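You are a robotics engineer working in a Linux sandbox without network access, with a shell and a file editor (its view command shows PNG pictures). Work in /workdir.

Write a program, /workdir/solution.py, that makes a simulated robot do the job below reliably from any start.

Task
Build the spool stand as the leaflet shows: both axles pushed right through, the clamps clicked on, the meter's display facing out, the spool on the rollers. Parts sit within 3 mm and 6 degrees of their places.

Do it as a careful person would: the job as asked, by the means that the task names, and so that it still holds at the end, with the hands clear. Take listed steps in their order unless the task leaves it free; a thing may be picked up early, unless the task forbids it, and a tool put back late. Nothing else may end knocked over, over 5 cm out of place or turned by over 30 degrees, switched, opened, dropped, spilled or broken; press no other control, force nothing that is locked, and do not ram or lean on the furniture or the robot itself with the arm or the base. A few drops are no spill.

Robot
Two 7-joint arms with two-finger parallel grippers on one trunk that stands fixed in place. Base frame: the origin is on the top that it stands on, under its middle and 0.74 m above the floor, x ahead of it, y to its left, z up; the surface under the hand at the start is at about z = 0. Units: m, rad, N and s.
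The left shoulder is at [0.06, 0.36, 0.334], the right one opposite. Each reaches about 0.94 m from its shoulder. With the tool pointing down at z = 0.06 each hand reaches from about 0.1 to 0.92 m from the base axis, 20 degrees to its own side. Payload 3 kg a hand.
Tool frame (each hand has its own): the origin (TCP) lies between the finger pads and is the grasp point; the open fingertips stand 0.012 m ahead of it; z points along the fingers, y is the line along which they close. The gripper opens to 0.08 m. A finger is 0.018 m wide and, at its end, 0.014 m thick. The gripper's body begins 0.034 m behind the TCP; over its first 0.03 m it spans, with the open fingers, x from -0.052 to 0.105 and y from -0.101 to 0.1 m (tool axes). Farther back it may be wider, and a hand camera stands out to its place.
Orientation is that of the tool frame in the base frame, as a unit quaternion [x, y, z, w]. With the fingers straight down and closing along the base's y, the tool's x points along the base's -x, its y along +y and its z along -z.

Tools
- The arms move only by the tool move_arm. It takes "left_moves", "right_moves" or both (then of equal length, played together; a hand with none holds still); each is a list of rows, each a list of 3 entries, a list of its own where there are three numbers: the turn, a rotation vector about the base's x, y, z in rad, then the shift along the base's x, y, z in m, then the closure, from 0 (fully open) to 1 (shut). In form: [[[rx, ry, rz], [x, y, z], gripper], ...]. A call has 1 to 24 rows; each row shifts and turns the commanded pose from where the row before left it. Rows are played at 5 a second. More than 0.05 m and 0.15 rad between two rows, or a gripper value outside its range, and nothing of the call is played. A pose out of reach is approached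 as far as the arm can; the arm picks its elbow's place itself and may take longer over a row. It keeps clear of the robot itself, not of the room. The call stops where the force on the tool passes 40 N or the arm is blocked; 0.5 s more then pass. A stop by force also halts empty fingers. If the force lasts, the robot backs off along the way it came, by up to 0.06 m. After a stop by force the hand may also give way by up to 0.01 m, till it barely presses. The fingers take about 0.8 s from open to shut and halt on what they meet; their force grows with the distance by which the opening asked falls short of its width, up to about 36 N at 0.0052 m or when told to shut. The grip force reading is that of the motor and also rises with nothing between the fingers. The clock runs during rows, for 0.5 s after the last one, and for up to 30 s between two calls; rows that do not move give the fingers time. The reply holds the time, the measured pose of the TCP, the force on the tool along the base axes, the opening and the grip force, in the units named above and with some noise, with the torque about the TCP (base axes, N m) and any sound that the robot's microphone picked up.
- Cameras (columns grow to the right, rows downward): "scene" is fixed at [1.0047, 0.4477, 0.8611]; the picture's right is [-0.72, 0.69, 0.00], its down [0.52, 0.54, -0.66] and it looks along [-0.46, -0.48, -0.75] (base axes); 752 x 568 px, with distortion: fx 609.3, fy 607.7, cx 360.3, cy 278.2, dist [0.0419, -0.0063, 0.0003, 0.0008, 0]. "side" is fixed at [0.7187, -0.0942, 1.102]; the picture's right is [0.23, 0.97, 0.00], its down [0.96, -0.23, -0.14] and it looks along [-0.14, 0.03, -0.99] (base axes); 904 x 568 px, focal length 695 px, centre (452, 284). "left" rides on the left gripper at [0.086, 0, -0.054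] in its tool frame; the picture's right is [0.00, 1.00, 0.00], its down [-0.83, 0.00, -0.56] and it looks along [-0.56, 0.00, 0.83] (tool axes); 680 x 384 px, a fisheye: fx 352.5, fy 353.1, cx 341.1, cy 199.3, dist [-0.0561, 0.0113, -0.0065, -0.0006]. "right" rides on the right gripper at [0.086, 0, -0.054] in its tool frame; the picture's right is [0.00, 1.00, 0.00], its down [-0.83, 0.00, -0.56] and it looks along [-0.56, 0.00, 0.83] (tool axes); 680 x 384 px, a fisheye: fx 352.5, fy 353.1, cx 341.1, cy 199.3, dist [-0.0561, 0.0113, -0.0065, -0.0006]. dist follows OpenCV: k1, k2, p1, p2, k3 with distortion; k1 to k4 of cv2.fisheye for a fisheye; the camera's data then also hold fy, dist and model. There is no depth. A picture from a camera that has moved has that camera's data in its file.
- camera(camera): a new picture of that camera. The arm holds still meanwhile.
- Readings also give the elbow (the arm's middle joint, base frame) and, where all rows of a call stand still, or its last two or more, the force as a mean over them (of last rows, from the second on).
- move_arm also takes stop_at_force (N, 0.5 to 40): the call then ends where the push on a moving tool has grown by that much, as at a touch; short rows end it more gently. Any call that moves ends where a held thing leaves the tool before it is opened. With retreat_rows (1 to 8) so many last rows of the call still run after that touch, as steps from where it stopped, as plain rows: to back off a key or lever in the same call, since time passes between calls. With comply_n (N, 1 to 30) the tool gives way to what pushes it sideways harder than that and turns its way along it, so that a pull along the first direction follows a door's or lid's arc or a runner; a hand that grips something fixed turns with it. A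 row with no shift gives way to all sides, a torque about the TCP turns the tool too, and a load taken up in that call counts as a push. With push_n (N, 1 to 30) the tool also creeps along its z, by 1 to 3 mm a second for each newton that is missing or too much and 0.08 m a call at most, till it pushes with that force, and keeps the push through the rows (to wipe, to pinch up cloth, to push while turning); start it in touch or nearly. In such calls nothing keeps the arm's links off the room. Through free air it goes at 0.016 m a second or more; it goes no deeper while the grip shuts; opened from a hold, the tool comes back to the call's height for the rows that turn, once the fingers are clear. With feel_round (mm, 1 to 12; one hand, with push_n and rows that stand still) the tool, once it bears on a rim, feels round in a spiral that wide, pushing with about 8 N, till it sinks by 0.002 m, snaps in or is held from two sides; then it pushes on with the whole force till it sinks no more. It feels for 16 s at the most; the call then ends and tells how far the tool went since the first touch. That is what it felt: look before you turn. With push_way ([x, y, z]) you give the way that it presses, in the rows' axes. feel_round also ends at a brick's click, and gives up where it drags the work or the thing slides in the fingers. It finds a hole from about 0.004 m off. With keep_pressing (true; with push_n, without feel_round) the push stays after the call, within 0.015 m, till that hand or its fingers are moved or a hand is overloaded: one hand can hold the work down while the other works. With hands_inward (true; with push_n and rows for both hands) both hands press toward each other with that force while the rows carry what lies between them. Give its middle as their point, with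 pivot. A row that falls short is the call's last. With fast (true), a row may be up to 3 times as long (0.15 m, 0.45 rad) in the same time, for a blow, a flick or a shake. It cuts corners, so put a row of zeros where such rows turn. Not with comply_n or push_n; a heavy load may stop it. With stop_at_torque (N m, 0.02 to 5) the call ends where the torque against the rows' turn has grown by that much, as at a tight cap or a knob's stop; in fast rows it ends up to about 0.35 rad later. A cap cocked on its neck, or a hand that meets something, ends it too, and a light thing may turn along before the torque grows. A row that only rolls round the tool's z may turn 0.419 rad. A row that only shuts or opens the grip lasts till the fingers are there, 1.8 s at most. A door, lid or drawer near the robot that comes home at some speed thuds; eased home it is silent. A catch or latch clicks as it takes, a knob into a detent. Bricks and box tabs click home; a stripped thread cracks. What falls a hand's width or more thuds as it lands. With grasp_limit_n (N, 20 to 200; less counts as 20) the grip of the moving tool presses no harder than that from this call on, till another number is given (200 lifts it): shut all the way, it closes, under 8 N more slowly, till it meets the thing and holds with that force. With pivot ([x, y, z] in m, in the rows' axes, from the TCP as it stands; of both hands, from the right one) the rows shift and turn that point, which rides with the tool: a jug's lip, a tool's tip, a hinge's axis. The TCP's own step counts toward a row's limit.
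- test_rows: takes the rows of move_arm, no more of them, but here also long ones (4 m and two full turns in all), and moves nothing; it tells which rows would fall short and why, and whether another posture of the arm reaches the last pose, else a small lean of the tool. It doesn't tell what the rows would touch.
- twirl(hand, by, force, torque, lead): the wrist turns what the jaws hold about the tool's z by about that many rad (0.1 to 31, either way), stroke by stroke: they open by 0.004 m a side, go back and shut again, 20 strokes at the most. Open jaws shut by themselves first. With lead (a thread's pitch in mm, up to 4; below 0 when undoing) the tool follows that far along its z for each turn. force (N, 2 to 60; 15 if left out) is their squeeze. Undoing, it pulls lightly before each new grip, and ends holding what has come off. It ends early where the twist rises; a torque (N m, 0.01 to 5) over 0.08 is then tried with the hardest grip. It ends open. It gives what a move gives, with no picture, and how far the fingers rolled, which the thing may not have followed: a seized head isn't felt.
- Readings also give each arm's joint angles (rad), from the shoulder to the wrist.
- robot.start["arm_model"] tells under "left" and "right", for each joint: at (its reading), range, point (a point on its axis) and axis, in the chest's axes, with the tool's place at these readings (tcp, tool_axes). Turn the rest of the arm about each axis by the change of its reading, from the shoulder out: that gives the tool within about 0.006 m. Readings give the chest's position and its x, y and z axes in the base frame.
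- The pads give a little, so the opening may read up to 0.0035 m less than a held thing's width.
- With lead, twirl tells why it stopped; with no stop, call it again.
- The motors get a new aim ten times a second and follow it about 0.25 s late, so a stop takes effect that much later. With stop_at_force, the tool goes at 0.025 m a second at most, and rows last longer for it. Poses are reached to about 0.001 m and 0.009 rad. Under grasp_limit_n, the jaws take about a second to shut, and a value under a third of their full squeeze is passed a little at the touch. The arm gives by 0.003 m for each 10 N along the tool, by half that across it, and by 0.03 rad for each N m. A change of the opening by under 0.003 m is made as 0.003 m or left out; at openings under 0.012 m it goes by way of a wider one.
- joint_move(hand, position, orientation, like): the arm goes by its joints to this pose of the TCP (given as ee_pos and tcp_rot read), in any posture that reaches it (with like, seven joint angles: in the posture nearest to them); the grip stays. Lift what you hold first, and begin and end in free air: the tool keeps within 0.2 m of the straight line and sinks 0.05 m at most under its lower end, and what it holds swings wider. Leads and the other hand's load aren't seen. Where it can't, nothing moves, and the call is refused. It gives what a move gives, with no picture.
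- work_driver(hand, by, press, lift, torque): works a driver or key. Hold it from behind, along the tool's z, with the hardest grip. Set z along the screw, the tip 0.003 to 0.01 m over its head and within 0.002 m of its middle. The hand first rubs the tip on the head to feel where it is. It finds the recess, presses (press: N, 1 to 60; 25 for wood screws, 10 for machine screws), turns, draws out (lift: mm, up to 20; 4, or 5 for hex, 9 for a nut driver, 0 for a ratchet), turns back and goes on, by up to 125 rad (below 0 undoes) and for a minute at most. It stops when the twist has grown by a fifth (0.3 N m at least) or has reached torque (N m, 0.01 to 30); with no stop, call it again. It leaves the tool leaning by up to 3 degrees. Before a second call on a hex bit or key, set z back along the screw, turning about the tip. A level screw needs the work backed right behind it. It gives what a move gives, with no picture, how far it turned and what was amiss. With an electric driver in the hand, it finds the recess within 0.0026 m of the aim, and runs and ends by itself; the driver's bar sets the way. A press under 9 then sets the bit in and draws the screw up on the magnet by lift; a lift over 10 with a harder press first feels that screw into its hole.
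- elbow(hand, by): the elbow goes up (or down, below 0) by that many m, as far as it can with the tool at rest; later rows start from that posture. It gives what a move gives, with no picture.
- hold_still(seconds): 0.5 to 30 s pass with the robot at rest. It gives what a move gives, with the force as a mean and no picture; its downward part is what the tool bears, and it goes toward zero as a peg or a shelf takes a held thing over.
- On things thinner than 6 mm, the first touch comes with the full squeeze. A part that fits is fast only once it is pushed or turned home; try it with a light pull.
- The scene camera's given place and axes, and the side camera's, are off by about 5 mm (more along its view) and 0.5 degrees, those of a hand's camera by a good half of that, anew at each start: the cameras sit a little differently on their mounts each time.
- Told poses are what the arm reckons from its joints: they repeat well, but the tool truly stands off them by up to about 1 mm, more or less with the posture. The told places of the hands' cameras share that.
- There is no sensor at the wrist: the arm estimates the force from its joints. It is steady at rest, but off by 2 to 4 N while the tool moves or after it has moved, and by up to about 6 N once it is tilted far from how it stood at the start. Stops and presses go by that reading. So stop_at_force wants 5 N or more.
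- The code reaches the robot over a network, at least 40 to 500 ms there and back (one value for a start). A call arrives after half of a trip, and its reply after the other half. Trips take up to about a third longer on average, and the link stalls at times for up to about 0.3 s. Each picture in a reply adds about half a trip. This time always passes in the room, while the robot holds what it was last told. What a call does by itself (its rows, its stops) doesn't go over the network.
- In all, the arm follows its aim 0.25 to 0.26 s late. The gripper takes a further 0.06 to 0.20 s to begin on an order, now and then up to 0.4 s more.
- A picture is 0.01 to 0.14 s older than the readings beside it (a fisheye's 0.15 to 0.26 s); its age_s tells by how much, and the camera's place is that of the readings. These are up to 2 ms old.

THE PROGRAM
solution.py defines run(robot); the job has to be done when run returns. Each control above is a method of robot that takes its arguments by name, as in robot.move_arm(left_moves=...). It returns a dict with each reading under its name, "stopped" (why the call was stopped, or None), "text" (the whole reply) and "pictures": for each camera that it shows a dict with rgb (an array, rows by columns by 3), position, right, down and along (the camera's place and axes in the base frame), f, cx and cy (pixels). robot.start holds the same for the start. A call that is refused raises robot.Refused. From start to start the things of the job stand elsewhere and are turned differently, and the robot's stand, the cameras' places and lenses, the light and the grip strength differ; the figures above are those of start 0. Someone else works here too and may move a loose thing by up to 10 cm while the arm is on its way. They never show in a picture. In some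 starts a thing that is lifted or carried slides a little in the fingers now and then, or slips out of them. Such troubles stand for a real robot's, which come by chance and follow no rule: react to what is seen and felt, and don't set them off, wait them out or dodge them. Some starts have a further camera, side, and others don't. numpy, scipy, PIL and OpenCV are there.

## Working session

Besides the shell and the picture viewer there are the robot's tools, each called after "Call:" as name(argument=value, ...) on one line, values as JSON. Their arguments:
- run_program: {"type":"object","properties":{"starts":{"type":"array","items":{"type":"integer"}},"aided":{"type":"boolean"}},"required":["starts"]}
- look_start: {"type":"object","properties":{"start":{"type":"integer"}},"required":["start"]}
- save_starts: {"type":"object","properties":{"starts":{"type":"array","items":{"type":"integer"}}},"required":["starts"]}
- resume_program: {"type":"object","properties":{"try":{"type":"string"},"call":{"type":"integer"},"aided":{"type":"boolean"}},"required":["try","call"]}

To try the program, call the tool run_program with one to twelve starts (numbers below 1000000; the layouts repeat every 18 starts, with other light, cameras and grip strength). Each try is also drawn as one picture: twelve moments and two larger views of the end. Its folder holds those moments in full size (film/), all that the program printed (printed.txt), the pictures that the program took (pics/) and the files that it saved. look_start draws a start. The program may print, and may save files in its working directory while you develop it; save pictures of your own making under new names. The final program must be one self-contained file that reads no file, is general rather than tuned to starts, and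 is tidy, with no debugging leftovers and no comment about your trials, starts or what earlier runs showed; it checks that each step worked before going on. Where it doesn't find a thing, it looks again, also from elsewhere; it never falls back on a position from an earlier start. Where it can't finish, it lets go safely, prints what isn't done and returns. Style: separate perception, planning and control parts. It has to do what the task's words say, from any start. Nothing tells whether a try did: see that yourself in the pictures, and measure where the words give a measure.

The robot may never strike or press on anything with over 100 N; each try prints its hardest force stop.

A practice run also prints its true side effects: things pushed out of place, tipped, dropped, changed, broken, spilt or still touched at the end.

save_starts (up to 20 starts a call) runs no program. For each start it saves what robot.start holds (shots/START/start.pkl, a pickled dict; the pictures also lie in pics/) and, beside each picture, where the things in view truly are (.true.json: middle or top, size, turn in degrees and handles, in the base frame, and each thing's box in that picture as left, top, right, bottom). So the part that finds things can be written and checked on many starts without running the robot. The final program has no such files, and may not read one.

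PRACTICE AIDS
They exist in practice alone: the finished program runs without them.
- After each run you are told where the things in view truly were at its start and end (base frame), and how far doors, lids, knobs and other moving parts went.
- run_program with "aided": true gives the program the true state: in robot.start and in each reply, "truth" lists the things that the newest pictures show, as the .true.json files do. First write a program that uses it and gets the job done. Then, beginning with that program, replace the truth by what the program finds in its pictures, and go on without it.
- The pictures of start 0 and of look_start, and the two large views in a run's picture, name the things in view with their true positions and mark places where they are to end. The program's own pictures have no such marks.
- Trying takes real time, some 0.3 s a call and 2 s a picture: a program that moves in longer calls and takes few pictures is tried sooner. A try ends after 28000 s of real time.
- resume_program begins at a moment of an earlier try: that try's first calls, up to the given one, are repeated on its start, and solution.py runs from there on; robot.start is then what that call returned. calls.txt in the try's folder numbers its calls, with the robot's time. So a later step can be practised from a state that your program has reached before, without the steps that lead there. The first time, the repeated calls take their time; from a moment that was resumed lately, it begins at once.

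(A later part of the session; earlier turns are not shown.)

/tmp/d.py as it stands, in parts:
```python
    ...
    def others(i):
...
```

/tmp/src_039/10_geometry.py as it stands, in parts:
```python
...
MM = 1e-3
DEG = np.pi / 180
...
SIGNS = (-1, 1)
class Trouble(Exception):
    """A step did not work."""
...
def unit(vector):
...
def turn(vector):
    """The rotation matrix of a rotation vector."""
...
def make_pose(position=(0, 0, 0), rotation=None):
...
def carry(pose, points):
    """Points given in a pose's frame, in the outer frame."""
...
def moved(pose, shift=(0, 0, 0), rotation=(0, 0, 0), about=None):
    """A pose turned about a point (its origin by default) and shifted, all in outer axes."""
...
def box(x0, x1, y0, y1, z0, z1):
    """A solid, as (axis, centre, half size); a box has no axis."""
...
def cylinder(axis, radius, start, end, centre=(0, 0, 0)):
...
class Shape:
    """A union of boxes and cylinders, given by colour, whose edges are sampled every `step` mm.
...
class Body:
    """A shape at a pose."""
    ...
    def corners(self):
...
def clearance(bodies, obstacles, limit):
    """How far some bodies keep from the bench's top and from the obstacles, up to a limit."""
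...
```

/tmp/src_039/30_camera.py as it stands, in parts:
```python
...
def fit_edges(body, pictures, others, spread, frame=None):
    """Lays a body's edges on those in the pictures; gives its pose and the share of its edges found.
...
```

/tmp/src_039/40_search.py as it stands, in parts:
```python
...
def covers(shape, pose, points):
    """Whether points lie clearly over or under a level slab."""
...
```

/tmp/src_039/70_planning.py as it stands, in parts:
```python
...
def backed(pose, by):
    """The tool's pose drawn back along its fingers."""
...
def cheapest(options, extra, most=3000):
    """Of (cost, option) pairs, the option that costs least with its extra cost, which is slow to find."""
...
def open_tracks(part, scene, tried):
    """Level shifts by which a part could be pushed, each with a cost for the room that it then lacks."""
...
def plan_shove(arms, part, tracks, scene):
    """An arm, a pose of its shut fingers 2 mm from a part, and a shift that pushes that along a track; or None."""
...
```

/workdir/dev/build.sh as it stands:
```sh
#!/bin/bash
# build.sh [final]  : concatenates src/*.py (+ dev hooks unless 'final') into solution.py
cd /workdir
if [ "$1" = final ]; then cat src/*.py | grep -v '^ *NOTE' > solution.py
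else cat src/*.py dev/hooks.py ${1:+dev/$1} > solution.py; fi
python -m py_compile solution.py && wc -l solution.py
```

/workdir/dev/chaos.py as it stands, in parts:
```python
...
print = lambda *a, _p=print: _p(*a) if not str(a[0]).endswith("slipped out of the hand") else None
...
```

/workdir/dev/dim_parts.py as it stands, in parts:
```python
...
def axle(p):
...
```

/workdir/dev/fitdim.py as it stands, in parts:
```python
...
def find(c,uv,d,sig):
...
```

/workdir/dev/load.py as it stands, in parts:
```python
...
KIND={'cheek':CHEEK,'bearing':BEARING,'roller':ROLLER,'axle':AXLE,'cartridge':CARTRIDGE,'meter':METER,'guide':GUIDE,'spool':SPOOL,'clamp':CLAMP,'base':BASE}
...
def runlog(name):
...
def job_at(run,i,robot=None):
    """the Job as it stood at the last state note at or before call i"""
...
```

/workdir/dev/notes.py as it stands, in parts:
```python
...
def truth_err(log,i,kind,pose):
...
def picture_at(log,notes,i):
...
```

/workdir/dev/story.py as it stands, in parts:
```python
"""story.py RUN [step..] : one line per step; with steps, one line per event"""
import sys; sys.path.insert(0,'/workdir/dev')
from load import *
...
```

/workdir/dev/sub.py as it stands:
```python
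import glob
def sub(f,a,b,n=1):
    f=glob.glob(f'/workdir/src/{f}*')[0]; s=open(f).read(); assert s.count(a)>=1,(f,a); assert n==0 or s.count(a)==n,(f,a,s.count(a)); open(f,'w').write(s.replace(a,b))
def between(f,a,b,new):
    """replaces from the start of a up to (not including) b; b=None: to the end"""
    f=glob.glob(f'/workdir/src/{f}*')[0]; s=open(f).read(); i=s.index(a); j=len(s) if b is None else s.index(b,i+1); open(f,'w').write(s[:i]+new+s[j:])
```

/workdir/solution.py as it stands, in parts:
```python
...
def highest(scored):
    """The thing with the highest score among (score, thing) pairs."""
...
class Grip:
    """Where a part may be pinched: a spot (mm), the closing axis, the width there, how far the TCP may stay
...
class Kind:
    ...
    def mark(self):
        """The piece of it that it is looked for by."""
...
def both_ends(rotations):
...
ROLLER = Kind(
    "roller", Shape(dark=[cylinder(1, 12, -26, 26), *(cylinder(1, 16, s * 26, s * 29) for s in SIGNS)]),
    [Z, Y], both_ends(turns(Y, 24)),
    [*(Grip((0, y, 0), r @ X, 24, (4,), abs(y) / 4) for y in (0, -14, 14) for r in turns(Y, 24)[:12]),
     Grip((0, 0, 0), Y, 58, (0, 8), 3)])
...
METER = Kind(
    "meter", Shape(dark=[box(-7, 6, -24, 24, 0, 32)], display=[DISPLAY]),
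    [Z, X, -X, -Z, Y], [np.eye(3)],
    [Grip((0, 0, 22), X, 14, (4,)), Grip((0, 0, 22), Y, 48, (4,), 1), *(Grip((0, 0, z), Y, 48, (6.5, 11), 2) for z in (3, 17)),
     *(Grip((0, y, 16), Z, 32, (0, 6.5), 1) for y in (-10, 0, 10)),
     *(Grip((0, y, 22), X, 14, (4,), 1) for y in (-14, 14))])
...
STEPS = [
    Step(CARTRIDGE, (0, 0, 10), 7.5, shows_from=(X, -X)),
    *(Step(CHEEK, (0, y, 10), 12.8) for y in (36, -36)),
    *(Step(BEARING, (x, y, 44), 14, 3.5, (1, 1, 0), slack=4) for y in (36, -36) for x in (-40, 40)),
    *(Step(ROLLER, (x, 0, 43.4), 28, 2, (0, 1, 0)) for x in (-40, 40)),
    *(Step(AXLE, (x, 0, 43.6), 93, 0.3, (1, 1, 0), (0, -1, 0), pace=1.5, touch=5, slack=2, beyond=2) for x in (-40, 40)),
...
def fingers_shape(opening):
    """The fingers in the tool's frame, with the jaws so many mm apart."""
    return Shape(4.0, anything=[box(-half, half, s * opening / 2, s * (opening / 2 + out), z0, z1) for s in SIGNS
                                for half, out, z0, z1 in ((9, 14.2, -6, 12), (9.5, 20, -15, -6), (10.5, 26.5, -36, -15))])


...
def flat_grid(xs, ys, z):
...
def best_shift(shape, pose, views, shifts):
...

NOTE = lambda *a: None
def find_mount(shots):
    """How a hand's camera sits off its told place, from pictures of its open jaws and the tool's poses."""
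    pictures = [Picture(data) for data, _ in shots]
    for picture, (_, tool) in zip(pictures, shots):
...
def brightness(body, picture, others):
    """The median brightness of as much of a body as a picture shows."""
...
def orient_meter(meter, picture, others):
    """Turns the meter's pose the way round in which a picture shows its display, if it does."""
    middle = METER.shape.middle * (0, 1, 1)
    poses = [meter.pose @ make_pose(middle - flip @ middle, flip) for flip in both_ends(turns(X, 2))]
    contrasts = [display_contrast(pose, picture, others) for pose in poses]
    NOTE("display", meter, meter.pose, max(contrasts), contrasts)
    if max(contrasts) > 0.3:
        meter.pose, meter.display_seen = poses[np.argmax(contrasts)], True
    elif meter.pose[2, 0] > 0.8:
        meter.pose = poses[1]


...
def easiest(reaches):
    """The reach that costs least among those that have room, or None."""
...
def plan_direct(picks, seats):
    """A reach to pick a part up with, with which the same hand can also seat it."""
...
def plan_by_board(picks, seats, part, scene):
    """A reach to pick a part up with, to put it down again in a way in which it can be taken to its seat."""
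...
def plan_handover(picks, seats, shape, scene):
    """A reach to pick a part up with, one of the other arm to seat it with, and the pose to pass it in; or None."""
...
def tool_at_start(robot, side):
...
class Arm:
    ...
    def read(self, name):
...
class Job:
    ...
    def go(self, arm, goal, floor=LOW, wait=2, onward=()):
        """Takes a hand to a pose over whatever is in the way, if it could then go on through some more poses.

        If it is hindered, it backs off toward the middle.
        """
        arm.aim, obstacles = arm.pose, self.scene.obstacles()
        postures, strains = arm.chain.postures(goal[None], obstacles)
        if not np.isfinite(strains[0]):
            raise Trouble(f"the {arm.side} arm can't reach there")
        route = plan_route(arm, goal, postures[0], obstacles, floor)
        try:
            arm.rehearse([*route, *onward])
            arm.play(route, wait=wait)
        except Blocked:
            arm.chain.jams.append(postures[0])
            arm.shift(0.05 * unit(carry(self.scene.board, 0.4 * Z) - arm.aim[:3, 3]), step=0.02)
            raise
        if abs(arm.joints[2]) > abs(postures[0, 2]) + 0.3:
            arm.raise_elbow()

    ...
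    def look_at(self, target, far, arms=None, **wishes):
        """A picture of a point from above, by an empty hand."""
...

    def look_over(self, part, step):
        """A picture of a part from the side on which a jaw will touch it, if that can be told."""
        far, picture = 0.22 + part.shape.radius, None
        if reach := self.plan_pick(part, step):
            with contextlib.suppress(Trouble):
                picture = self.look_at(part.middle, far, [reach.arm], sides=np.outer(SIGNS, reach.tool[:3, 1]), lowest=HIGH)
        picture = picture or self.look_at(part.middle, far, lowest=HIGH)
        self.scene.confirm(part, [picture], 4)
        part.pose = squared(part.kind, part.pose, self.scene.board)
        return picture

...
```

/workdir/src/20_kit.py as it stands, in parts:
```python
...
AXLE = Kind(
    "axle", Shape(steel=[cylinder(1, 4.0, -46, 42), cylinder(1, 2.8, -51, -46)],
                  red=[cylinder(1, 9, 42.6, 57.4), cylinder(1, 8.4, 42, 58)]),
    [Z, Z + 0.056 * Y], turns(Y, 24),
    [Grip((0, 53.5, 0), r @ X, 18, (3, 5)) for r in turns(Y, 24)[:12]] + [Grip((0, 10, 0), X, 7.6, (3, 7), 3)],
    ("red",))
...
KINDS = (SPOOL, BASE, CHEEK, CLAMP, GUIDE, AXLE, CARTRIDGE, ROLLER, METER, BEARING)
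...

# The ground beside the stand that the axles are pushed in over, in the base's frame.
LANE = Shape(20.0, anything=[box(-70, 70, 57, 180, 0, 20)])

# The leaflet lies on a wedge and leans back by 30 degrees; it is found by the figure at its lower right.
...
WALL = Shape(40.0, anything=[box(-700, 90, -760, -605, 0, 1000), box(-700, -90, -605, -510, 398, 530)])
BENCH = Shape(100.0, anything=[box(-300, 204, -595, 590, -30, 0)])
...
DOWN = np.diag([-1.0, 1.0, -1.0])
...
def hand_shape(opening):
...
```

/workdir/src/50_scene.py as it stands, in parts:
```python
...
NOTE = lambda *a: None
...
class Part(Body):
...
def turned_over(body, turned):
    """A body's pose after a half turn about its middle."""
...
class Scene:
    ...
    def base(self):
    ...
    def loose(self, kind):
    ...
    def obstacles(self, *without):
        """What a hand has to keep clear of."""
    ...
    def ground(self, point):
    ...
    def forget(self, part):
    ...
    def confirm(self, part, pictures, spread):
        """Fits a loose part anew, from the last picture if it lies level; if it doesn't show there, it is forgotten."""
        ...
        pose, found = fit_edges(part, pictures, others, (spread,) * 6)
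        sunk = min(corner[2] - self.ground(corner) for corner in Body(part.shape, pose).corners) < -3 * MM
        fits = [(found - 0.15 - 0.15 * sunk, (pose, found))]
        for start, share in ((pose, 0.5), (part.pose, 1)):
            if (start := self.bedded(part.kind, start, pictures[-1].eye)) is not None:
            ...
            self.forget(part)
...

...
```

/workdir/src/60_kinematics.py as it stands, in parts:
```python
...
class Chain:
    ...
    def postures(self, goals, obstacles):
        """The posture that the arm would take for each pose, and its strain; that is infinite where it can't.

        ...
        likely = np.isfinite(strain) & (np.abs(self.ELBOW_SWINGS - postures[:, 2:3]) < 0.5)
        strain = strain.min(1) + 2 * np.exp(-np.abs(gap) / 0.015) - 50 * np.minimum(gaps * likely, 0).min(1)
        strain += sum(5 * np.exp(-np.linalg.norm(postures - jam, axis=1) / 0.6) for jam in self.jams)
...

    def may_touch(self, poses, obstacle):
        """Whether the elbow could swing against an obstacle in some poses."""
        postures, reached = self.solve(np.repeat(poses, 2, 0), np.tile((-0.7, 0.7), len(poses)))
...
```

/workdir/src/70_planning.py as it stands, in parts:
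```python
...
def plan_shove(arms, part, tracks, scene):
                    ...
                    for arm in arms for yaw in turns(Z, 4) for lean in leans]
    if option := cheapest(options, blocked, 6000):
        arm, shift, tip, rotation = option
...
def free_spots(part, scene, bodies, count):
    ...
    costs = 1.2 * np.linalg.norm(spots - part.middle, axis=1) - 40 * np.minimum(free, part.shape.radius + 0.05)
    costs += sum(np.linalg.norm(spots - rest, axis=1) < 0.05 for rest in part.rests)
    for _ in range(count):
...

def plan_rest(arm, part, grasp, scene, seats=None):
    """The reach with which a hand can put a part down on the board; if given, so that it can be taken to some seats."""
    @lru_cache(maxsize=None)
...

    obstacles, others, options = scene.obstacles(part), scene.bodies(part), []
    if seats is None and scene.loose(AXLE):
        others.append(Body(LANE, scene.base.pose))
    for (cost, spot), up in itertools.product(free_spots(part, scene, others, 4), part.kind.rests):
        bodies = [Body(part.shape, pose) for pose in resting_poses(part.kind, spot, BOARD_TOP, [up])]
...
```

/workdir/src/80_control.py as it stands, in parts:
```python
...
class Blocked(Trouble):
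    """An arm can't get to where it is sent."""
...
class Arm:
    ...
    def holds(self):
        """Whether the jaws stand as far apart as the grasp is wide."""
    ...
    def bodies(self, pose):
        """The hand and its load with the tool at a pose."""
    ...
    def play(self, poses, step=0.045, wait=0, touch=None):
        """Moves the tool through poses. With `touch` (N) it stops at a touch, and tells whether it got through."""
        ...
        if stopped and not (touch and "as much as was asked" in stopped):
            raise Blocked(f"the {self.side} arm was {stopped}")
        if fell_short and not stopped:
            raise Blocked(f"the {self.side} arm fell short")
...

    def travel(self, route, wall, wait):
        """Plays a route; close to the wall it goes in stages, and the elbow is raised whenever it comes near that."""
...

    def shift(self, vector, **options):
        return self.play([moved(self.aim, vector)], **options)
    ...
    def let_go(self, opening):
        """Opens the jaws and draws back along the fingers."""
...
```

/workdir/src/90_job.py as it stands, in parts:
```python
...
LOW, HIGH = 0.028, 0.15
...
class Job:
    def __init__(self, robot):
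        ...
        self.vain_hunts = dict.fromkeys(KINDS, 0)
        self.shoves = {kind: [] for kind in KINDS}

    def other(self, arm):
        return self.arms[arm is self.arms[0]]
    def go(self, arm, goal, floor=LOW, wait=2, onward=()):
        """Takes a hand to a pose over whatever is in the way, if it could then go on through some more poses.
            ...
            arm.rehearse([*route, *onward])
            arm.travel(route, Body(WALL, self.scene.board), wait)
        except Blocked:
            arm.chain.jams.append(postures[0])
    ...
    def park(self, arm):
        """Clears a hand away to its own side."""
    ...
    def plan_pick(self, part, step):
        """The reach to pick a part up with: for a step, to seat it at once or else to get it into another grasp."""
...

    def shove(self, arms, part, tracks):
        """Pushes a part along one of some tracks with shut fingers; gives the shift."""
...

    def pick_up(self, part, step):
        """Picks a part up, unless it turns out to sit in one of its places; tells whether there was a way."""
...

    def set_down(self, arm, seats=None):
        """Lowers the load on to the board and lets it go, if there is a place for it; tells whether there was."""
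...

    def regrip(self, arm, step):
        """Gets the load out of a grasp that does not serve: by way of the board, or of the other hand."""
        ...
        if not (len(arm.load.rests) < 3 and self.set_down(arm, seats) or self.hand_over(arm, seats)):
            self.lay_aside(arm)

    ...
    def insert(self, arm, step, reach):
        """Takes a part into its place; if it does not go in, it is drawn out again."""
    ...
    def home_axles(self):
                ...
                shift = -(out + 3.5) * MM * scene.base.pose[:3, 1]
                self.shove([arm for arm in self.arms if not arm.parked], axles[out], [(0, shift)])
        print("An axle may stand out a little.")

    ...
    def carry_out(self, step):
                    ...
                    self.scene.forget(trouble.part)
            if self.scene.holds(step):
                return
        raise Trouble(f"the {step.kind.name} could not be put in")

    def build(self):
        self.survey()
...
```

```bash
cd /workdir && export OMP_NUM_THREADS=1 && python - <<'E'
import sys; sys.path.insert(0,'/workdir/dev')
from sub import *
between('60','''
    def may_touch''',None,'')
sub('60','- 50 * np.minimum','- 80 * np.minimum')
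sub('90','''            arm.travel(route, Body(WALL, self.scene.board), wait)
''','''            arm.play(route, wait=wait)
''')
between('80','    def travel(','    def shift(self','')
sub('80','''            raise Blocked(f"the {self.side} arm was {stopped}")
''','''            self.chain.jams += [self.joints] * ("blocked" in stopped)
            raise Blocked(f"the {self.side} arm was {stopped}")
''')
E
tail -22 src/60_kinematics.py; python dev/story.py 039_start38 14 | head -30; python dev/story.py 039_start83 10 | head -60
```

```text
        tall = [body for body in obstacles if body.corners[:, 2].max() > 0.04]
        gaps = np.min([links[:, 2], *(body.shape.distance(carry(invert(body.pose), links)) for body in tall)], 0)
        return (gaps.reshape(len(postures), -1) - self.RADII).min(1)

    def postures(self, goals, obstacles):
        """The posture that the arm would take for each pose, and its strain; that is infinite where it can't.

        The arm picks its elbow's place without regard to obstacles, and may swing it a little further than reckoned.
        """
        count, rows = len(self.ELBOW_SWINGS), np.arange(len(goals))
        postures, reached = self.solve(np.repeat(goals, count, 0), np.tile(self.ELBOW_SWINGS, len(goals)))
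        room = np.minimum(postures - self.low, self.high - postures)
        strain = (2 * np.exp(-room / 0.15).sum(1) + 4 * np.exp(-room[:, 6] / 0.3) + postures[:, 2] ** 2
                  + 0.15 * postures[:, 4] ** 2 + 3 * np.exp(-(postures[:, 3] - 0.5) / 0.2))
        strain = np.where(reached & (room.min(1) > 0.08), strain, np.inf).reshape(-1, count)
        gaps, best = self.gaps(postures, obstacles).reshape(-1, count), strain.argmin(1)
        postures, gap = postures.reshape(-1, count, 7)[rows, best], gaps[rows, best]
        likely = np.isfinite(strain) & (np.abs(self.ELBOW_SWINGS - postures[:, 2:3]) < 0.5)
        strain = strain.min(1) + 2 * np.exp(-np.abs(gap) / 0.015) - 80 * np.minimum(gaps * likely, 0).min(1)
        strain += sum(5 * np.exp(-np.linalg.norm(postures - jam, axis=1) / 0.6) for jam in self.jams)
        strain += 12 * np.maximum(-goals[:, 1, 3] * np.sign(self.points[0, 1]) - 0.15, 0)
        return postures, np.where(gap > 0, strain, np.inf)
   1124 confirm meter 0.91 0.37 T[602 447  21] y-90 t12 e[-0.6 -1.   5.2]
   1128 confirm meter 0.66 0.29 T[602 447  21] y-90 t12 e[-0.1 -0.1  0.4]
   1132 confirm meter 0.97 0.25 T[602 447  21] y-90 t12 e[-0.2 -0.1 -0.1]
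   1135 confirm meter 0.84 0.97 T[602 447  21] y-90 t12 e[-0.5  0.3 -0. ]
   1139 grip l Y48 spot(0, 0, 22) pose[  0.   0.  27. 180.   0.   0.]
   1142 drop 0
   1142 trouble the meter slipped out of the hand
   1146 seated meter 0.68  T[546  65  21] y75 t93 e[ 38.4 -76.5   9.1]
   1150 seated meter 0.59  T[546  65  21] y75 t93 e[ 37.9 -73.1  11.1]
   1176 found meter 0.53  T[546  65  21] y75 t93 e[-0.9 -0.5  1.1]
   1183 confirm meter 0.88 0.86 T[546  65  21] y75 t93 e[ 0.4 -1.2  1. ]
   1183 shove [-43.  25.  -0.]
   1217 found meter 0.53  T[513  70  20] y114 t85 e[  1.   -2.2 -10.2]
   1222 confirm meter 0.94 0.79 T[513  70  20] y114 t85 e[  1.9  -1.5 -14.5]
   1222 shove None
   1222 trouble there is no way to get at the meter
   1225 confirm meter 0.74 0.19 T[513  70  20] y114 t85 e[  1.4  -1.6 -16.5]
   1225 shove None
   1225 trouble there is no way to get at the meter
   1228 confirm meter 0.76 0.19 T[513  70  20] y114 t85 e[  2.   -1.5 -14.1]
   1228 shove None
   1228 trouble there is no way to get at the meter
   1231 confirm meter 0.80 0.20 T[513  70  20] y114 t85 e[  1.9  -1.  -13.6]
   1231 shove None
   1231 trouble there is no way to get at the meter
   1234 confirm meter 0.79 0.21 T[513  70  20] y114 t85 e[  1.8  -1.1 -13.4]
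   1234 shove None
   1234 trouble there is no way to get at the meter
   1237 confirm meter 0.80 0.19 T[513  70  20] y114 t85 e[  1.9  -1.4 -13.1]
   1237 shove None
   390 confirm axle 0.82 0.72 T[488 187  15] y12 t87 e[-1.7 -0.9 -0.2]
   393 confirm spool 0.97 0.95 T[410 220  80] y-86 t90 e[ 1.3  0.6 -0.2]
   396 confirm spool 0.88 0.82 T[410 220  80] y-86 t90 e[ 0.8 -0.2 -0.2]
   400 grip l Y44 spot(0, 0, 0) pose[  12.    0.   49.   -0. -165.   -0.]
   414 confirm axle 0.75 0.51 T[488 187  15] y12 t87 e[-9.9 -2.5 -0.2]
   414 shove [ -0. -50.  -0.]
   446 found axle 0.43  T[491 138  15] y16 t87 e[ 0.6 -0.2 -2.3]
   451 confirm axle 0.76 0.68 T[491 138  15] y16 t87 e[-1.4 -0.9 -0.2]
   456 confirm spool 0.80 0.82 T[400 131  78] y-15 t90 e[-0.9 -2.3 -0.2]
   459 confirm spool 0.67 0.75 T[400 131  78] y-15 t90 e[-1.8 -0.8  0. ]
   464 grip r Y44 spot(0, 0, 0) pose[  0.   0.  51. 180.  -0.  -0.]
   475 confirm axle 0.77 0.74 T[491 138  15] y16 t87 e[-1.4 -0.7 -0.2]
   480 confirm spool 0.76 0.83 T[402 131  78] y164 t90 e[-0.9 -1.9 -0.2]
   483 confirm spool 0.80 0.81 T[402 131  78] y164 t90 e[-0.9  0.1 -2.7]
   487 grip r Y44 spot(0, 0, 0) pose[  0.   0.  50. 180.  -0.  -0.]
   498 confirm axle 0.84 0.71 T[491 138  15] y16 t87 e[-1.4 -1.1 -0.2]
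   503 confirm spool 0.71 0.80 T[401 129  78] y151 t90 e[-1.  -2.1 -0.3]
   506 confirm spool 0.82 0.79 T[401 129  78] y151 t90 e[-0.3 -0.3 -2.6]
   510 grip r Y44 spot(0, 0, 0) pose[ -0.   0.  49. 180.   0.   0.]
   512 trouble the spool slipped out of the hand
   515 confirm axle 0.05 0.15 T[491 138  15] y16 t87 e[-2.6 -5.2 -0.2]
   515 trouble the axle is not where it was
   643 found spool 0.72  T[405 128  78] y150 t90 e[ 1.  -0.2 -0.6]
   643 found axle 0.38  T[491 138  15] y16 t87 e[-1.2 -0.7 -0.1]
   648 confirm axle 0.82 0.74 T[491 138  15] y16 t87 e[-1.6 -1.  -0.2]
   653 confirm spool 0.74 0.78 T[405 128  78] y150 t90 e[-0.8 -1.6 -0.3]
   656 confirm spool 0.65 0.71 T[405 128  78] y150 t90 e[-2.   0.6 -0.2]
   660 grip r Y44 spot(0, 0, 0) pose[  1.   0.  50.   0. 180.   0.]
   671 confirm axle 0.76 0.75 T[491 138  15] y16 t87 e[-1.8 -1.  -0.2]
   676 confirm spool 0.70 0.80 T[403 131  78] y150 t90 e[-1.2 -1.3 -0.3]
   679 confirm spool 0.67 0.80 T[403 131  78] y150 t90 e[-2.5  0.5 -0.4]
   683 grip r Y44 spot(0, 0, 0) pose[  0.   0.  49.   0. 180.   0.]
   694 confirm axle 0.77 0.75 T[491 138  15] y16 t87 e[-1.7 -1.3 -0.2]
   699 confirm spool 0.74 0.79 T[398 132  78] y150 t90 e[-0.9 -1.5 -0.3]
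   702 confirm spool 0.63 0.82 T[398 132  78] y150 t90 e[-2.4  0.8 -0.4]
   706 grip r Y44 spot(0, 0, 0) pose[  0.   0.  50.   0. 180.   0.]
   717 confirm axle 0.77 0.75 T[491 138  15] y16 t87 e[-1.6 -1.1 -0.2]
   722 confirm spool 0.71 0.77 T[403 130  78] y150 t90 e[-1.1 -1.7 -0.3]
   725 confirm spool 0.66 0.80 T[403 130  78] y150 t90 e[-2.   0.1 -0.5]
   730 grip r Y44 spot(0, 0, 0) pose[  0.   0.  49.   0. 180.   0.]
   741 confirm axle 0.80 0.78 T[491 138  15] y16 t87 e[-1.6 -1.2 -0.2]
   746 confirm spool 0.72 0.77 T[402 130  78] y150 t90 e[-0.4 -1.2 -0.3]
   749 confirm spool 0.62 0.72 T[402 130  78] y150 t90 e[-1.8  0.6 -0.1]
   753 grip r Y44 spot(0, 0, 0) pose[  0.   0.  49.   0. 180.   0.]
   764 confirm axle 0.79 0.77 T[491 138  15] y16 t87 e[-1.8 -1.5 -0.2]
   769 confirm spool 0.72 0.81 T[406 128  78] y149 t90 e[-0.9 -1.8 -0.2]
   772 confirm spool 0.65 0.74 T[406 128  78] y149 t90 e[-2.  -0.1 -0.3]
   776 grip r Y44 spot(0, 0, 0) pose[ -0.   0.  49.   0. 180.   0.]
   787 confirm axle 0.77 0.75 T[491 138  15] y16 t87 e[-1.5 -1.3 -0.2]
   792 confirm spool 0.70 0.79 T[404 130  78] y150 t90 e[-1.6 -1.5 -0.3]
   795 confirm spool 0.62 0.84 T[404 130  78] y150 t90 e[-2.8  0.3 -0.5]
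   801 grip r Y44 spot(0, 0, 0) pose[  -0.    0.   50.   -0. -180.   -0.]
```

```bash
cd /workdir && export OMP_NUM_THREADS=1 && grep -n "def corners" -A4 src/10_geometry.py; grep -n "def wire" -A4 src/10_geometry.py; grep -n "self.corners\s*=" -B1 -A2 src/10_geometry.py; cat dev/chaos.py; python - <<'E'
import sys; sys.path.insert(0,'/workdir/dev')
from sub import *
between('50','        sunk = min(corner','        for start, share in','''        lowest = min(Body(part.shape, pose).wire, key=lambda point: point[2])
        if (sunk := self.ground(lowest) - lowest[2]) > 3 * MM:
            ray = lowest - pictures[-1].eye
            raised = Body(part.shape, moved(pose, sunk * ray / ray[2]))
            pose, found = fit_edges(raised, pictures[-1:], others, (2, 2, 0.7, spread, spread, spread))
        fits = [(found - 0.15, (pose, found))]
''')
sub('70','cheapest(options, blocked, 6000)','cheapest(options, blocked, 2000)')
sub('70','''    costs += sum(np.linalg.norm(spots - rest, axis=1) < 0.05 for rest in part.rests)''','''    costs += sum(np.linalg.norm((spots - rest)[:, :2], axis=1) < 0.05 for rest in part.rests)''')
sub('70','''def plan_rest(arm, part, grasp, scene, seats=None):
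    """The reach with which a hand can put a part down on the board; if given, so that it can be taken to some seats."""''',
'''def plan_rest(arm, part, grasp, scene, seats=None, clear_of=()):
    """The reach with which a hand can put a part down on the board, clear of some bodies; if seats are given, so that
    it can be taken to one of them."""''')
sub('70','''    obstacles, others, options = scene.obstacles(part), scene.bodies(part), []
    if seats is None and scene.loose(AXLE):
        others.append(Body(LANE, scene.base.pose))
''','''    obstacles, others, options = scene.obstacles(part), [*scene.bodies(part), *clear_of], []
''')
sub('20','''# The ground beside the stand that the axles are pushed in over, in the base's frame.
LANE = Shape(20.0, anything=[box(-70, 70, 57, 180, 0, 20)])
''','''# The ground beside the stand that the axles are pushed in over, in the base's frame, and that which a hand needs
# round a part to pick it up.
LANE = Shape(20.0, anything=[box(-70, 70, 57, 180, 0, 20)])
ELBOW_ROOM = Shape(20.0, anything=[cylinder(2, 110, 0, 30)])
''')
between('90','    def shove(self','    def pick_up','''    def shove(self, arm, tool, shift):
        """Takes shut fingers to a pose, and pushes what is in front of them by a shift."""
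        NOTE("shove", None, None, 0, (tool, shift))
        self.park(self.other(arm))
        arm.opening = 0
        self.go(arm, backed(tool, 0.045), HIGH if arm.parked else LOW, onward=[tool, moved(tool, shift)])
        if arm.play([tool], step=0.004, wait=1, touch=8):
            arm.shift(shift, step=np.linalg.norm(shift) / 8, wait=1, touch=6)
            arm.shift(-2 * MM * unit(shift))
        arm.shift(-0.045 * arm.aim[:3, 2], step=0.012)

    def dislodge(self, part):
        """Pushes a part that can't be gripped a little way into the open, where it has to be found again."""
        tried = self.shoves[part.kind]
        plan = plan_shove(self.arms, part, open_tracks(part, self.scene, tried), self.scene)
        if plan:
            tried.append(plan[2])
            self.shove(*plan)
        self.scene.forget(part)
        if not plan:
            self.dead_ends += 1
            raise Trouble(f"there is no way to get at the {part.kind.name}")

''')
between('90','    def set_down(self','    def regrip','''    def set_down(self, arm, seats=None, clear_of=()):
        """Lowers the load on to the board and lets it go, if there is a place for it; tells whether there was."""
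        reach = plan_rest(arm, arm.load, arm.grasp, self.scene, seats, clear_of)
        if reach:
            self.go(arm, moved(reach.tool, 0.03 * Z))
            arm.shift(-0.018 * Z, step=0.01)
            arm.shift(-0.015 * Z, step=1.5 * MM, touch=6)
            arm.load.rests += (arm.load.middle,)
            arm.let_go(reach.opening)
        return bool(reach)

    def lay_aside(self, arm, step):
        """Puts the load down, if it can where it is not in the way of the axles or of the part that a step needs."""
        scene = self.scene
        wanted = [part for part in scene.loose(step.kind) if arm.load.kind is not step.kind]
        rooms = [Body(ELBOW_ROOM, make_pose(part.middle * (1, 1, 0))) for part in wanted]
        lanes = [Body(LANE, scene.base.pose)] * bool(scene.loose(AXLE))
        if not (self.set_down(arm, clear_of=rooms + lanes) or self.set_down(arm, clear_of=lanes)):
            raise Trouble("there is no place to put it down")

''')
sub('90','self.lay_aside(arm)','self.lay_aside(arm, step)',2)
sub('90','''                self.shove([arm for arm in self.arms if not arm.parked], axles[out], [(0, shift)])
''','''                arms = [arm for arm in self.arms if not arm.parked]
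                if plan := plan_shove(arms, axles[out], [(0, shift)], scene):
                    self.shove(*plan)
''')
sub('90','''        self.shoves = {kind: [] for kind in KINDS}
''','''        self.shoves = {kind: [] for kind in KINDS}
        self.dead_ends = 0
''')
sub('90','''            if self.scene.holds(step):
                return
''','''            if self.scene.holds(step):
                return
            if self.dead_ends > 3:
                break
''')
E
```

```text
214:    def corners(self):
215-        return carry(self.pose, np.vstack(self.shape.corners))
216-
217-    @property
218-    def wire(self):
218:    def wire(self):
219-        return carry(self.pose, np.vstack(self.shape.wires))
220-
221-    def entries(self, eye, points, margin=0.0):
222-        inverse = invert(self.pose)
120-                          for j, axis in enumerate(self.axes) if axis >= 0]
121:        self.corners = [self._corners(*solid) for solid in solids]
122-        self.wires = [self._wire(*solid) for solid in solids]
123-        self.low, self.high = (self.centres - self.halves).min(0), (self.centres + self.halves).max(0)


# ---- drop harness (development only): lets parts fall on their first carry
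_P, _ONLY, _RANGE = 0.45, {'cartridge','cheek','roller','axle','clamp','guide','meter','spool'}, range(16)
_rng = None; _doom = {}; _seen = set()
_take = Arm.take
def _t(arm, part, grasp, twist=0.0):
    global _rng
    _take(arm, part, grasp, twist)
    _rng = _rng or np.random.default_rng(int(arm.robot.start["pictures"]["scene"]["rgb"].astype(int).sum()) % 100000)
    _doom.pop(arm.side, None)
    if _STEP not in _seen and (_ONLY is None or part.kind.name in _ONLY) and _rng.random() < _P:
        _doom[arm.side] = [0.02 + _rng.random() ** 1.5 * 1.0 * distance(part.pose, _JOB.scene.seat(_STEP)), part]
    _seen.add(_STEP)
Arm.take = _t
_command = Arm.command
def _c(arm, name, **k):
    key = f"{arm.side}_moves"
    if name == "move_arm" and arm.load and arm.side in _doom and _doom[arm.side][1] is arm.load and "stop_at_force" not in k:
        rows = k[key]
        for i, row in enumerate(rows):
            _doom[arm.side][0] -= np.linalg.norm(row[1])
            if _doom[arm.side][0] < 0:
                g = 1 - min(80, arm.width + 10) / 80
                rest = (rows[i:] + [[[0, 0, 0], [0, 0, 0], 1]] * 3)[:3]
                _command(arm, name, **{key: (rows[:i] + [[r[0], r[1], g] for r in rest])[-24:]})
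                del _doom[arm.side]; NOTE("drop", arm.load, None, 0, 0)
                arm.reply = dict(arm.reply, stopped="the held thing left the tool")
                return
    _command(arm, name, **k)
Arm.command = _c
_carry_out = Job.carry_out
def _co(job, step):
    global _STEP, _JOB
    _STEP, _JOB = step, job
    if STEPS.index(step) not in _RANGE:
        job.scene.parts.append(Part(Shape(anything=[box(0, 1, 0, 1, 0, 1)]), job.scene.base.pose, FIGURE, step)); return
    _carry_out(job, step)
Job.carry_out = _co
print = lambda *a, _p=print: _p(*a) if not str(a[0]).endswith("slipped out of the hand") else None
_pick_up = Job.pick_up; _SHOVED = set()
def _pu(job, part, step):
    if part.kind is step.kind and step in _seen and step not in _SHOVED and job.scene.cradle_place(part.kind, part.pose, 9) is None:
        _SHOVED.add(step)
        if _rng.random() < 0.35 and not any(job.scene.in_place(part, o) for o in job.open_steps(part.kind)):
            job.look_over(part, step); job.dislodge(part); return True
    return _pick_up(job, part, step)
Job.pick_up = _pu
_fit_axle = Scene.fit_axle; _FA = []
def _fa(s, a, p):
    _FA.append(0); out = _fit_axle(s, a, p)
    return max(out, 1.6) if len(_FA) == 5 - 2 * (_rng.random() < .5) - 1 else out
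Scene.fit_axle = _fa
```

```bash
cd /workdir && export OMP_NUM_THREADS=1 && cat > /tmp/t1.py <<'E'
import sys; sys.path.insert(0,'/workdir/dev')
from load import *
import load
from notes import picture_at, truth_err
load.NOTE=lambda what,part,pose,a,b: what=='confirm' and print('   ',what,'%.2f'%a,b)
def go(name,i,kind,shove=False):
    log,notes=runlog(name); job,step=job_at(name,i-1); s=job.scene
    prev=[n for n in notes if n[0]<i and n[1] in('found','confirm') and n[2]==kind][-1]
    s.parts=[p for p in s.parts if not(p.kind.name==kind and np.linalg.norm(p.middle-carry(prev[3],p.shape.middle))<0.03)]
    part=Part(KIND[kind].shape,prev[3],KIND[kind]); s.parts.append(part)
    s.confirm(part,[picture_at(log,notes,i)],4)
    print(name,i,truth_err(log,i,kind,part.pose),'tilt %.0f'%np.degrees(np.arccos(part.pose[2,2])))
    if shove:
        t=time.time(); r=job.plan_pick(part,step); print('pick',bool(r),time.time()-t)
        t=time.time(); p=plan_shove(job.arms,part,open_tracks(part,s,[]),s); print('shove',p and p[2],time.time()-t)
go('039_start36',104,'cheek'); go('039_start37',151,'cheek'); go('039_start45',504,'cheek'); go('039_start38',1222,'meter',1); go('039_start38',1225,'meter',1)
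E
python /tmp/t1.py; python dev/notes.py 039_start38 -p 1183,1222
```

```text
    confirm 0.96 (np.float64(0.987170488275582), True)
039_start36 104 [ 0.26 -0.2  -1.76] tilt 2
    confirm 0.79 (np.float64(0.9805282192445152), True)
039_start37 151 [-0.57 -1.46 -3.14] tilt 27
    confirm 0.87 (np.float64(0.7744636315113126), True)
039_start45 504 [1.06 1.16 1.39] tilt 180
    confirm 0.86 (np.float64(0.7558124369232458), True)
039_start38 1222 [ 0.71  0.72 -5.02] tilt 90
pick True 4.350956201553345
shove None 103.58002734184265
    confirm 0.84 (np.float64(0.7732251233931281), True)
039_start38 1225 [ 0.52  0.58 -5.04] tilt 90
pick True 4.402221441268921
shove None 103.43043303489685
```

View /tmp/s.png

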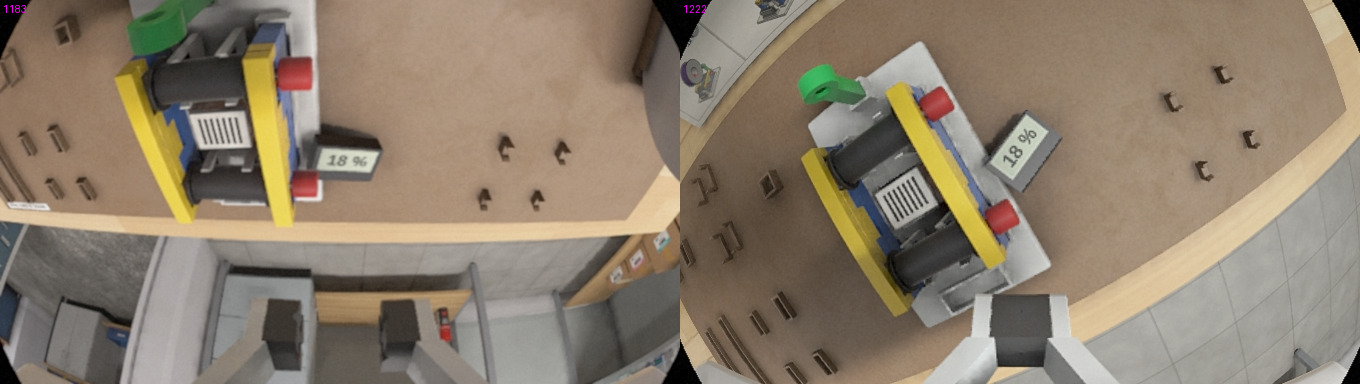

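```bash
cd /workdir && export OMP_NUM_THREADS=1 && python - <<'E'
import sys; sys.path.insert(0,'/workdir/dev')
from sub import *
between('70','def open_tracks','def seat_site','''def open_tracks(part, scene, tried):
    """A level shift for each way in which a part could be pushed, with a cost for the room that it then lacks."""
    others = scene.bodies(part)
    wedged = min(part.gap(others, 0.03), 0) - 1.5 * MM
    for way in (yaw @ scene.board[:3, 0] for yaw in turns(Z, 12)):
        gains = []
        for far in np.arange(1, 6) * 0.01:
            body = Body(part.shape, moved(part.pose, far * way))
            gap = body.gap(others, 0.03)
            if gap < wedged or not covers(BENCH, scene.board, body.middle + 0.04 * way):
                break
            gains.append((200 * gap + 20 * far, far))
        if gains[2:]:
            gain, far = max(gains[2:])
            yield 3 * sum(max(0.0, way @ unit(shift)) for shift in tried) - gain, far * way


def plan_shove(arms, part, tracks, scene):
    """An arm, a pose of its shut fingers 2 mm from a part, and a shift that pushes that along a track; or None."""
    hand, obstacles, heights = hand_shape(0), scene.obstacles(part), part.corners[:, 2]
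    leans = [np.zeros(3), *(s * 25 * DEG * axis for s in SIGNS for axis in (X, Y))]

    def start(shift, tip, rotation):
        """The tool's pose drawn back from where its tip is in the part, until it is clear of that."""
        tool = backed(make_pose(tip, rotation), 0.012)
        while (gap := part.gap([Body(hand, tool)], 3 * MM)) < 1.8 * MM:
            tool = moved(tool, (gap - 2 * MM) * unit(shift))
        return tool

    def strains(tool):
        return [arm.chain.postures(np.array([tool, backed(tool, 0.045)]), obstacles)[1].mean() for arm in arms]

    def blocked(option):
        tool, shift = start(*option), option[0]
        going = (clearance([Body(hand, moved(tool, share * shift))], obstacles, MM) for share in np.linspace(0, 1, 5))
        coming = (clearance([Body(hand, backed(tool, by))], [part, *obstacles], MM) for by in (0.015, 0.045))
        misses = part.gap([Body(hand, moved(tool, 8 * MM * unit(shift)))], MM) > 0
        return np.inf if misses or any(gap < MM for gap in itertools.chain(going, coming)) else min(strains(tool))

    options = []
    for (cost, shift), aside, share in itertools.product(tracks, (0, -0.6, 0.6), (0.3, 0.7)):
        tip = part.middle + aside * part.shape.radius * np.cross(Z, unit(shift))
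        tip[2] = heights.min() + share * np.ptp(heights)
        facing = turn(np.arctan2(shift[1], shift[0]) * Z)
        options += [(cost + abs(aside) + share + np.linalg.norm(lean), (shift, tip, facing @ yaw @ turn(lean) @ DOWN))
                    for yaw in turns(Z, 4) for lean in leans]
    if option := cheapest(options, blocked):
        tool = start(*option)
        return arms[np.argmin(strains(tool))], tool, option[0]
    return None


''')
E
python /tmp/t1.py | tail -6; dev/build.sh final
```

```text
pick True 4.056096315383911
shove [-0.04  0.03 -0.  ] 9.003617525100708
    confirm 0.84 (np.float64(0.7732251233931281), True)
039_start38 1225 [ 0.52  0.58 -5.04] tilt 90
pick True 3.884845733642578
shove [-0.04  0.03 -0.  ] 8.70852518081665
2364 solution.py
```

```bash
cd /workdir && awk 'length>120 {print FILENAME":"FNR": "$0}' src/*.py; python -m pyflakes solution.py 2>&1 | head; cat src/10_geometry.py | head -60
```

```text
src/20_kit.py:119:     [Grip((0, 0, 22), X, 14, (4,)), Grip((0, 0, 22), Y, 48, (4,), 1), *(Grip((0, 0, z), Y, 48, (6.5, 11), 2) for z in (3, 17)),
src/20_kit.py:123:     "spool", Shape(3.0, 26, purple=[cylinder(1, 62, -19.5, 19.5)], grey=[cylinder(1, 70, s * 19.5, s * 22) for s in SIGNS]),
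src/20_kit.py:164:     *(Step(AXLE, (x, 0, 43.6), 93, 0.3, (1, 1, 0), (0, -1, 0), pace=1.5, touch=5, slack=2, beyond=2) for x in (-40, 40)),
src/20_kit.py:227:                                 for half, out, z0, z1 in ((9, 14.2, -6, 12), (9.5, 20, -15, -6), (10.5, 26.5, -36, -15))])
src/40_search.py:163:     return cv2.morphologyEx(cv2.GaussianBlur(total / weight, None, 0.25 * mark.radius / pitch), cv2.MORPH_TOPHAT, too_big)
src/40_search.py:223:             pose = highest(best_shift(kind.shape, moved(pose, rotation=k * size * DEG * axis, about=middle), views, shifts / 4)
src/50_scene.py:75:     """A cheek's fit, or that of it turned over if this is better; with its notches in view it has more edges to find."""
src/50_scene.py:202:         NOTE and [NOTE("found", Part(kind.shape, body.pose, kind), body.pose, quality, around) for body, quality in chosen.items()]
src/50_scene.py:378:         pose, found = fit_edges(Body(axle.shape, seat), [picture], self.bodies(axle), (0.7, 2, 0.3, 0.1, 0.1, 0.3), seat)
src/50_scene.py:384:         """Whether a picture shows a part in its place: the meter with its display out, a roller darker than the base."""
src/50_scene.py:391:         if part.kind is ROLLER and brightness(part, picture, others) > 0.6 * brightness(self.base, picture, self.seated):
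src/60_kinematics.py:11:     # How thick the arm is at both sides of the elbow, at four points of the forearm, beside the wrist and at the flange.
src/70_planning.py:79:     costs = sum((8 * np.maximum(sights @ unit(target - picture.eye) - 0.7, 0) for picture in unlike), 3 * (1 + sights[:, 2]))
src/70_planning.py:85:         options += [(effort, (arm, pose)) for effort, pose in zip(efforts, poses) if np.isfinite(effort) and pose[2, 3] > lowest]
src/70_planning.py:322:     spots = carry(scene.board, flat_grid(np.linspace(-0.08, 0.08, 5), np.linspace(-0.36, 0.36, 37), 0.015).reshape(-1, 3))
src/80_control.py:155:         NOTE("push", self.load, self.load.pose, short(), (self.reply["stopped"], self.read("force"), invert(goal) @ self.pose))
src/90_job.py:69:         shots = {arm: [(self.robot.start["pictures"][arm.side], tool_at_start(self.robot, arm.side))] for arm in self.arms}
src/90_job.py:186:         return seats and (plan_direct(picks, seats) or len(part.rests) < 3 and plan_by_board(picks, seats, part, self.scene)
src/90_job.py:194:                 picture = self.look_at(part.middle, far, [reach.arm], sides=np.outer(SIGNS, reach.tool[:3, 1]), lowest=HIGH)
src/90_job.py:380:         return not step.clicks or sum(arm.snaps for arm in self.arms) > sum(part.step.clicks for part in self.scene.seated)
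src/90_job.py:467:         print(f"Stopped: {trouble}. Not done:", ", ".join(step.kind.name for step in STEPS if not job.scene.holds(step)))
python3.13: No module named pyflakes
"""Builds the spool stand from the kit on the bench, in the order of its leaflet.

Parts: geometry, the kit's description, perception, planning, control and the job itself.
Poses are 4 x 4 matrices and lengths are in metres, but shapes are written in millimetres.
"""
import contextlib
import itertools
from dataclasses import dataclass, replace
from functools import cached_property, lru_cache

import cv2
import numpy as np
from scipy.ndimage import gaussian_filter1d
from scipy.spatial.transform import Rotation

MM = 1e-3
DEG = np.pi / 180
X, Y, Z = np.eye(3)
SIGNS = (-1, 1)


class Trouble(Exception):
    """A step did not work."""


# ---------------------------------------------------------------------------------------------
# Geometry
# ---------------------------------------------------------------------------------------------

def highest(scored):
    """The thing with the highest score among (score, thing) pairs."""
    return max(scored, key=lambda pair: pair[0])[1]


def unit(vector):
    return vector / (np.linalg.norm(vector) + 1e-12)


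def turn(vector):
    """The rotation matrix of a rotation vector."""
    return Rotation.from_rotvec(vector).as_matrix()


def turn_between(start, end):
    """The rotation vector, in outer axes, that takes the axes of one pose to those of another."""
    return Rotation.from_matrix(end[:3, :3] @ start[:3, :3].T).as_rotvec()


def swing(start, end):
    """The shortest rotation vector that takes one unit vector to another."""
    axis = np.cross(start, end)
    size = np.arctan2(np.linalg.norm(axis), start @ end)
    return unit(axis if size < 3.14 else np.cross(start, np.roll(start, 1))) * size


def make_pose(position=(0, 0, 0), rotation=None):
    pose = np.eye(4)
    pose[:3, 3] = position
    if rotation is not None:
        pose[:3, :3] = rotation
```

```bash
cd /workdir && python - <<'E'
import sys; sys.path.insert(0,'/workdir/dev')
from sub import *
sub('20','''Grip((0, 0, 22), Y, 48, (4,), 1), *(Grip((0, 0, z), Y, 48, (6.5, 11), 2) for z in (3, 17)),
''','''Grip((0, 0, 22), Y, 48, (4,), 1),
     *(Grip((0, 0, z), Y, 48, (6.5, 11), 2) for z in (3, 17)),
''')
sub('20','''purple=[cylinder(1, 62, -19.5, 19.5)], grey=[''','''purple=[cylinder(1, 62, -19.5, 19.5)],
                   grey=[''')
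sub('20',"slack=2, beyond=2) for x in (-40, 40)),","slack=2, beyond=2)\n      for x in (-40, 40)),")
sub('20','''    return Shape(4.0, anything=[box(-half, half, s * opening / 2, s * (opening / 2 + out), z0, z1) for s in SIGNS
                                for half, out, z0, z1 in ((9, 14.2, -6, 12), (9.5, 20, -15, -6), (10.5, 26.5, -36, -15))])''',
'''    pieces = (9, 14.2, -6, 12), (9.5, 20, -15, -6), (10.5, 26.5, -36, -15)
    return Shape(4.0, anything=[box(-half, half, s * opening / 2, s * (opening / 2 + out), z0, z1)
                                for s in SIGNS for half, out, z0, z1 in pieces])''')
sub('40','''    return cv2.morphologyEx(cv2.GaussianBlur(total / weight, None, 0.25 * mark.radius / pitch), cv2.MORPH_TOPHAT, too_big)''',
'''    likeness = cv2.GaussianBlur(total / weight, None, 0.25 * mark.radius / pitch)
    return cv2.morphologyEx(likeness, cv2.MORPH_TOPHAT, too_big)''')
sub('40','''            pose = highest(best_shift(kind.shape, moved(pose, rotation=k * size * DEG * axis, about=middle), views, shifts / 4)
                           for k in (-1, 0, 1))
''','''            turned = [moved(pose, rotation=k * size * DEG * axis, about=middle) for k in (-1, 0, 1)]
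            pose = highest(best_shift(kind.shape, other, views, shifts / 4) for other in turned)
''')
sub('50',"or that of it turned over if this is better; with its notches in view it has more edges to find.","or that of it turned over if this is better; notches in view give more edges to find.")
sub('50','''        pose, found = fit_edges(Body(axle.shape, seat), [picture], self.bodies(axle), (0.7, 2, 0.3, 0.1, 0.1, 0.3), seat)''',
'''        spread = (0.7, 2, 0.3, 0.1, 0.1, 0.3)
        pose, found = fit_edges(Body(axle.shape, seat), [picture], self.bodies(axle), spread, seat)''')
sub('50',"Whether a picture shows a part in its place: the meter with its display out, a roller darker than the base.","Whether a picture shows a part in its place: a meter with its display out, a roller darker than the base.")
sub('50','''        if part.kind is ROLLER and brightness(part, picture, others) > 0.6 * brightness(self.base, picture, self.seated):
            return False
''','''        if part.kind is ROLLER:
            if brightness(part, picture, others) > 0.6 * brightness(self.base, picture, self.seated):
                return False
''')
sub('50','''

NOTE = lambda *a: None
def find_mount''','''
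NOTE = lambda *a: None

def find_mount''')
sub('50','''    middle = METER.shape.middle * (0, 1, 1)
    poses = [meter.pose @ make_pose(middle - flip @ middle, flip) for flip in both_ends(turns(X, 2))]
''','''    poses = [turned_over(meter, flip) for flip in both_ends(turns(X, 2))]
''')
sub('60',"at both sides of the elbow, at four points of the forearm, beside the wrist and at the flange.","on both sides of the elbow, along the forearm, beside the wrist and at the flange.")
sub('70','''    costs = sum((8 * np.maximum(sights @ unit(target - picture.eye) - 0.7, 0) for picture in unlike), 3 * (1 + sights[:, 2]))
    costs = costs + 6 * np.min([1 + sights @ side for side in (sides if len(sides) else [0 * Z])], axis=0)
''','''    costs = np.where(poses[:, 2, 3] > lowest, 3 * (1 + sights[:, 2]), np.inf)
    costs += sum(8 * np.maximum(sights @ unit(target - picture.eye) - 0.7, 0) for picture in unlike)
    costs += 6 * np.min([1 + sights @ side for side in (sides if len(sides) else [0 * Z])], axis=0)
''')
sub('70'," if np.isfinite(effort) and pose[2, 3] > lowest]"," if np.isfinite(effort)]")
sub('70','''    spots = carry(scene.board, flat_grid(np.linspace(-0.08, 0.08, 5), np.linspace(-0.36, 0.36, 37), 0.015).reshape(-1, 3))''',
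'''    grid = flat_grid(np.linspace(-0.08, 0.08, 5), np.linspace(-0.36, 0.36, 37), 0.015)
    spots = carry(scene.board, grid.reshape(-1, 3))''')
sub('90','''        shots = {arm: [(self.robot.start["pictures"][arm.side], tool_at_start(self.robot, arm.side))] for arm in self.arms}''',
'''        first = self.robot.start["pictures"]
        shots = {arm: [(first[arm.side], tool_at_start(self.robot, arm.side))] for arm in self.arms}''')
between('90','        return seats and (plan_direct','    def look_over','''        if not seats:
            return None
        return (plan_direct(picks, seats) or len(part.rests) < 3 and plan_by_board(picks, seats, part, self.scene)
                or (plan_handover(picks, seats, part.shape, self.scene) or [easiest(picks)])[0])

''')
sub('90','''                picture = self.look_at(part.middle, far, [reach.arm], sides=np.outer(SIGNS, reach.tool[:3, 1]), lowest=HIGH)''',
'''                sides = np.outer(SIGNS, reach.tool[:3, 1])
                picture = self.look_at(part.middle, far, [reach.arm], sides=sides, lowest=HIGH)''')
sub('90','''        return not step.clicks or sum(arm.snaps for arm in self.arms) > sum(part.step.clicks for part in self.scene.seated)''',
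'''        heard = sum(arm.snaps for arm in self.arms)
        return not step.clicks or heard > sum(part.step.clicks for part in self.scene.seated)''')
sub('90','''        print(f"Stopped: {trouble}. Not done:", ", ".join(step.kind.name for step in STEPS if not job.scene.holds(step)))''',
'''        undone = ", ".join(step.kind.name for step in STEPS if not job.scene.holds(step))
        print(f"Stopped: {trouble}. Not done: {undone}.")''')
E
python - <<'E'
import sys; sys.path.insert(0,'/workdir/dev')
from load import *
print(METER.shape.middle, METER.shape.low, METER.shape.high)
E
dev/build.sh final; awk 'length>120' solution.py; grep -n "NOTE\|def find_mount" -B3 solution.py | head -20
python - <<'E'
import ast,re
s=open('/workdir/solution.py').read(); t=ast.parse(s)
names=[n.name for n in ast.walk(t) if isinstance(n,(ast.FunctionDef,ast.ClassDef))]+[x.id for n in t.body if isinstance(n,ast.Assign) for tg in n.targets for x in ast.walk(tg) if isinstance(x,ast.Name)]
print([n for n in set(names) if len(re.findall(r'\b'+n+r'\b',s))<2])
E
```

```text
[0.   0.   0.02] [-0.01 -0.02  0.  ] [0.01 0.02 0.03]
2378 solution.py
859-SLIDES = [(1, 1, 0.3, 0.0), (1.2, 1.5, 1.5, 0.04), (1, 7, 0.5, 0.08), (2, 5, 4, 0.11), (9, 9, 18, 0.2)]
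860-
861-
862:def find_mount(shots):
['run']
```

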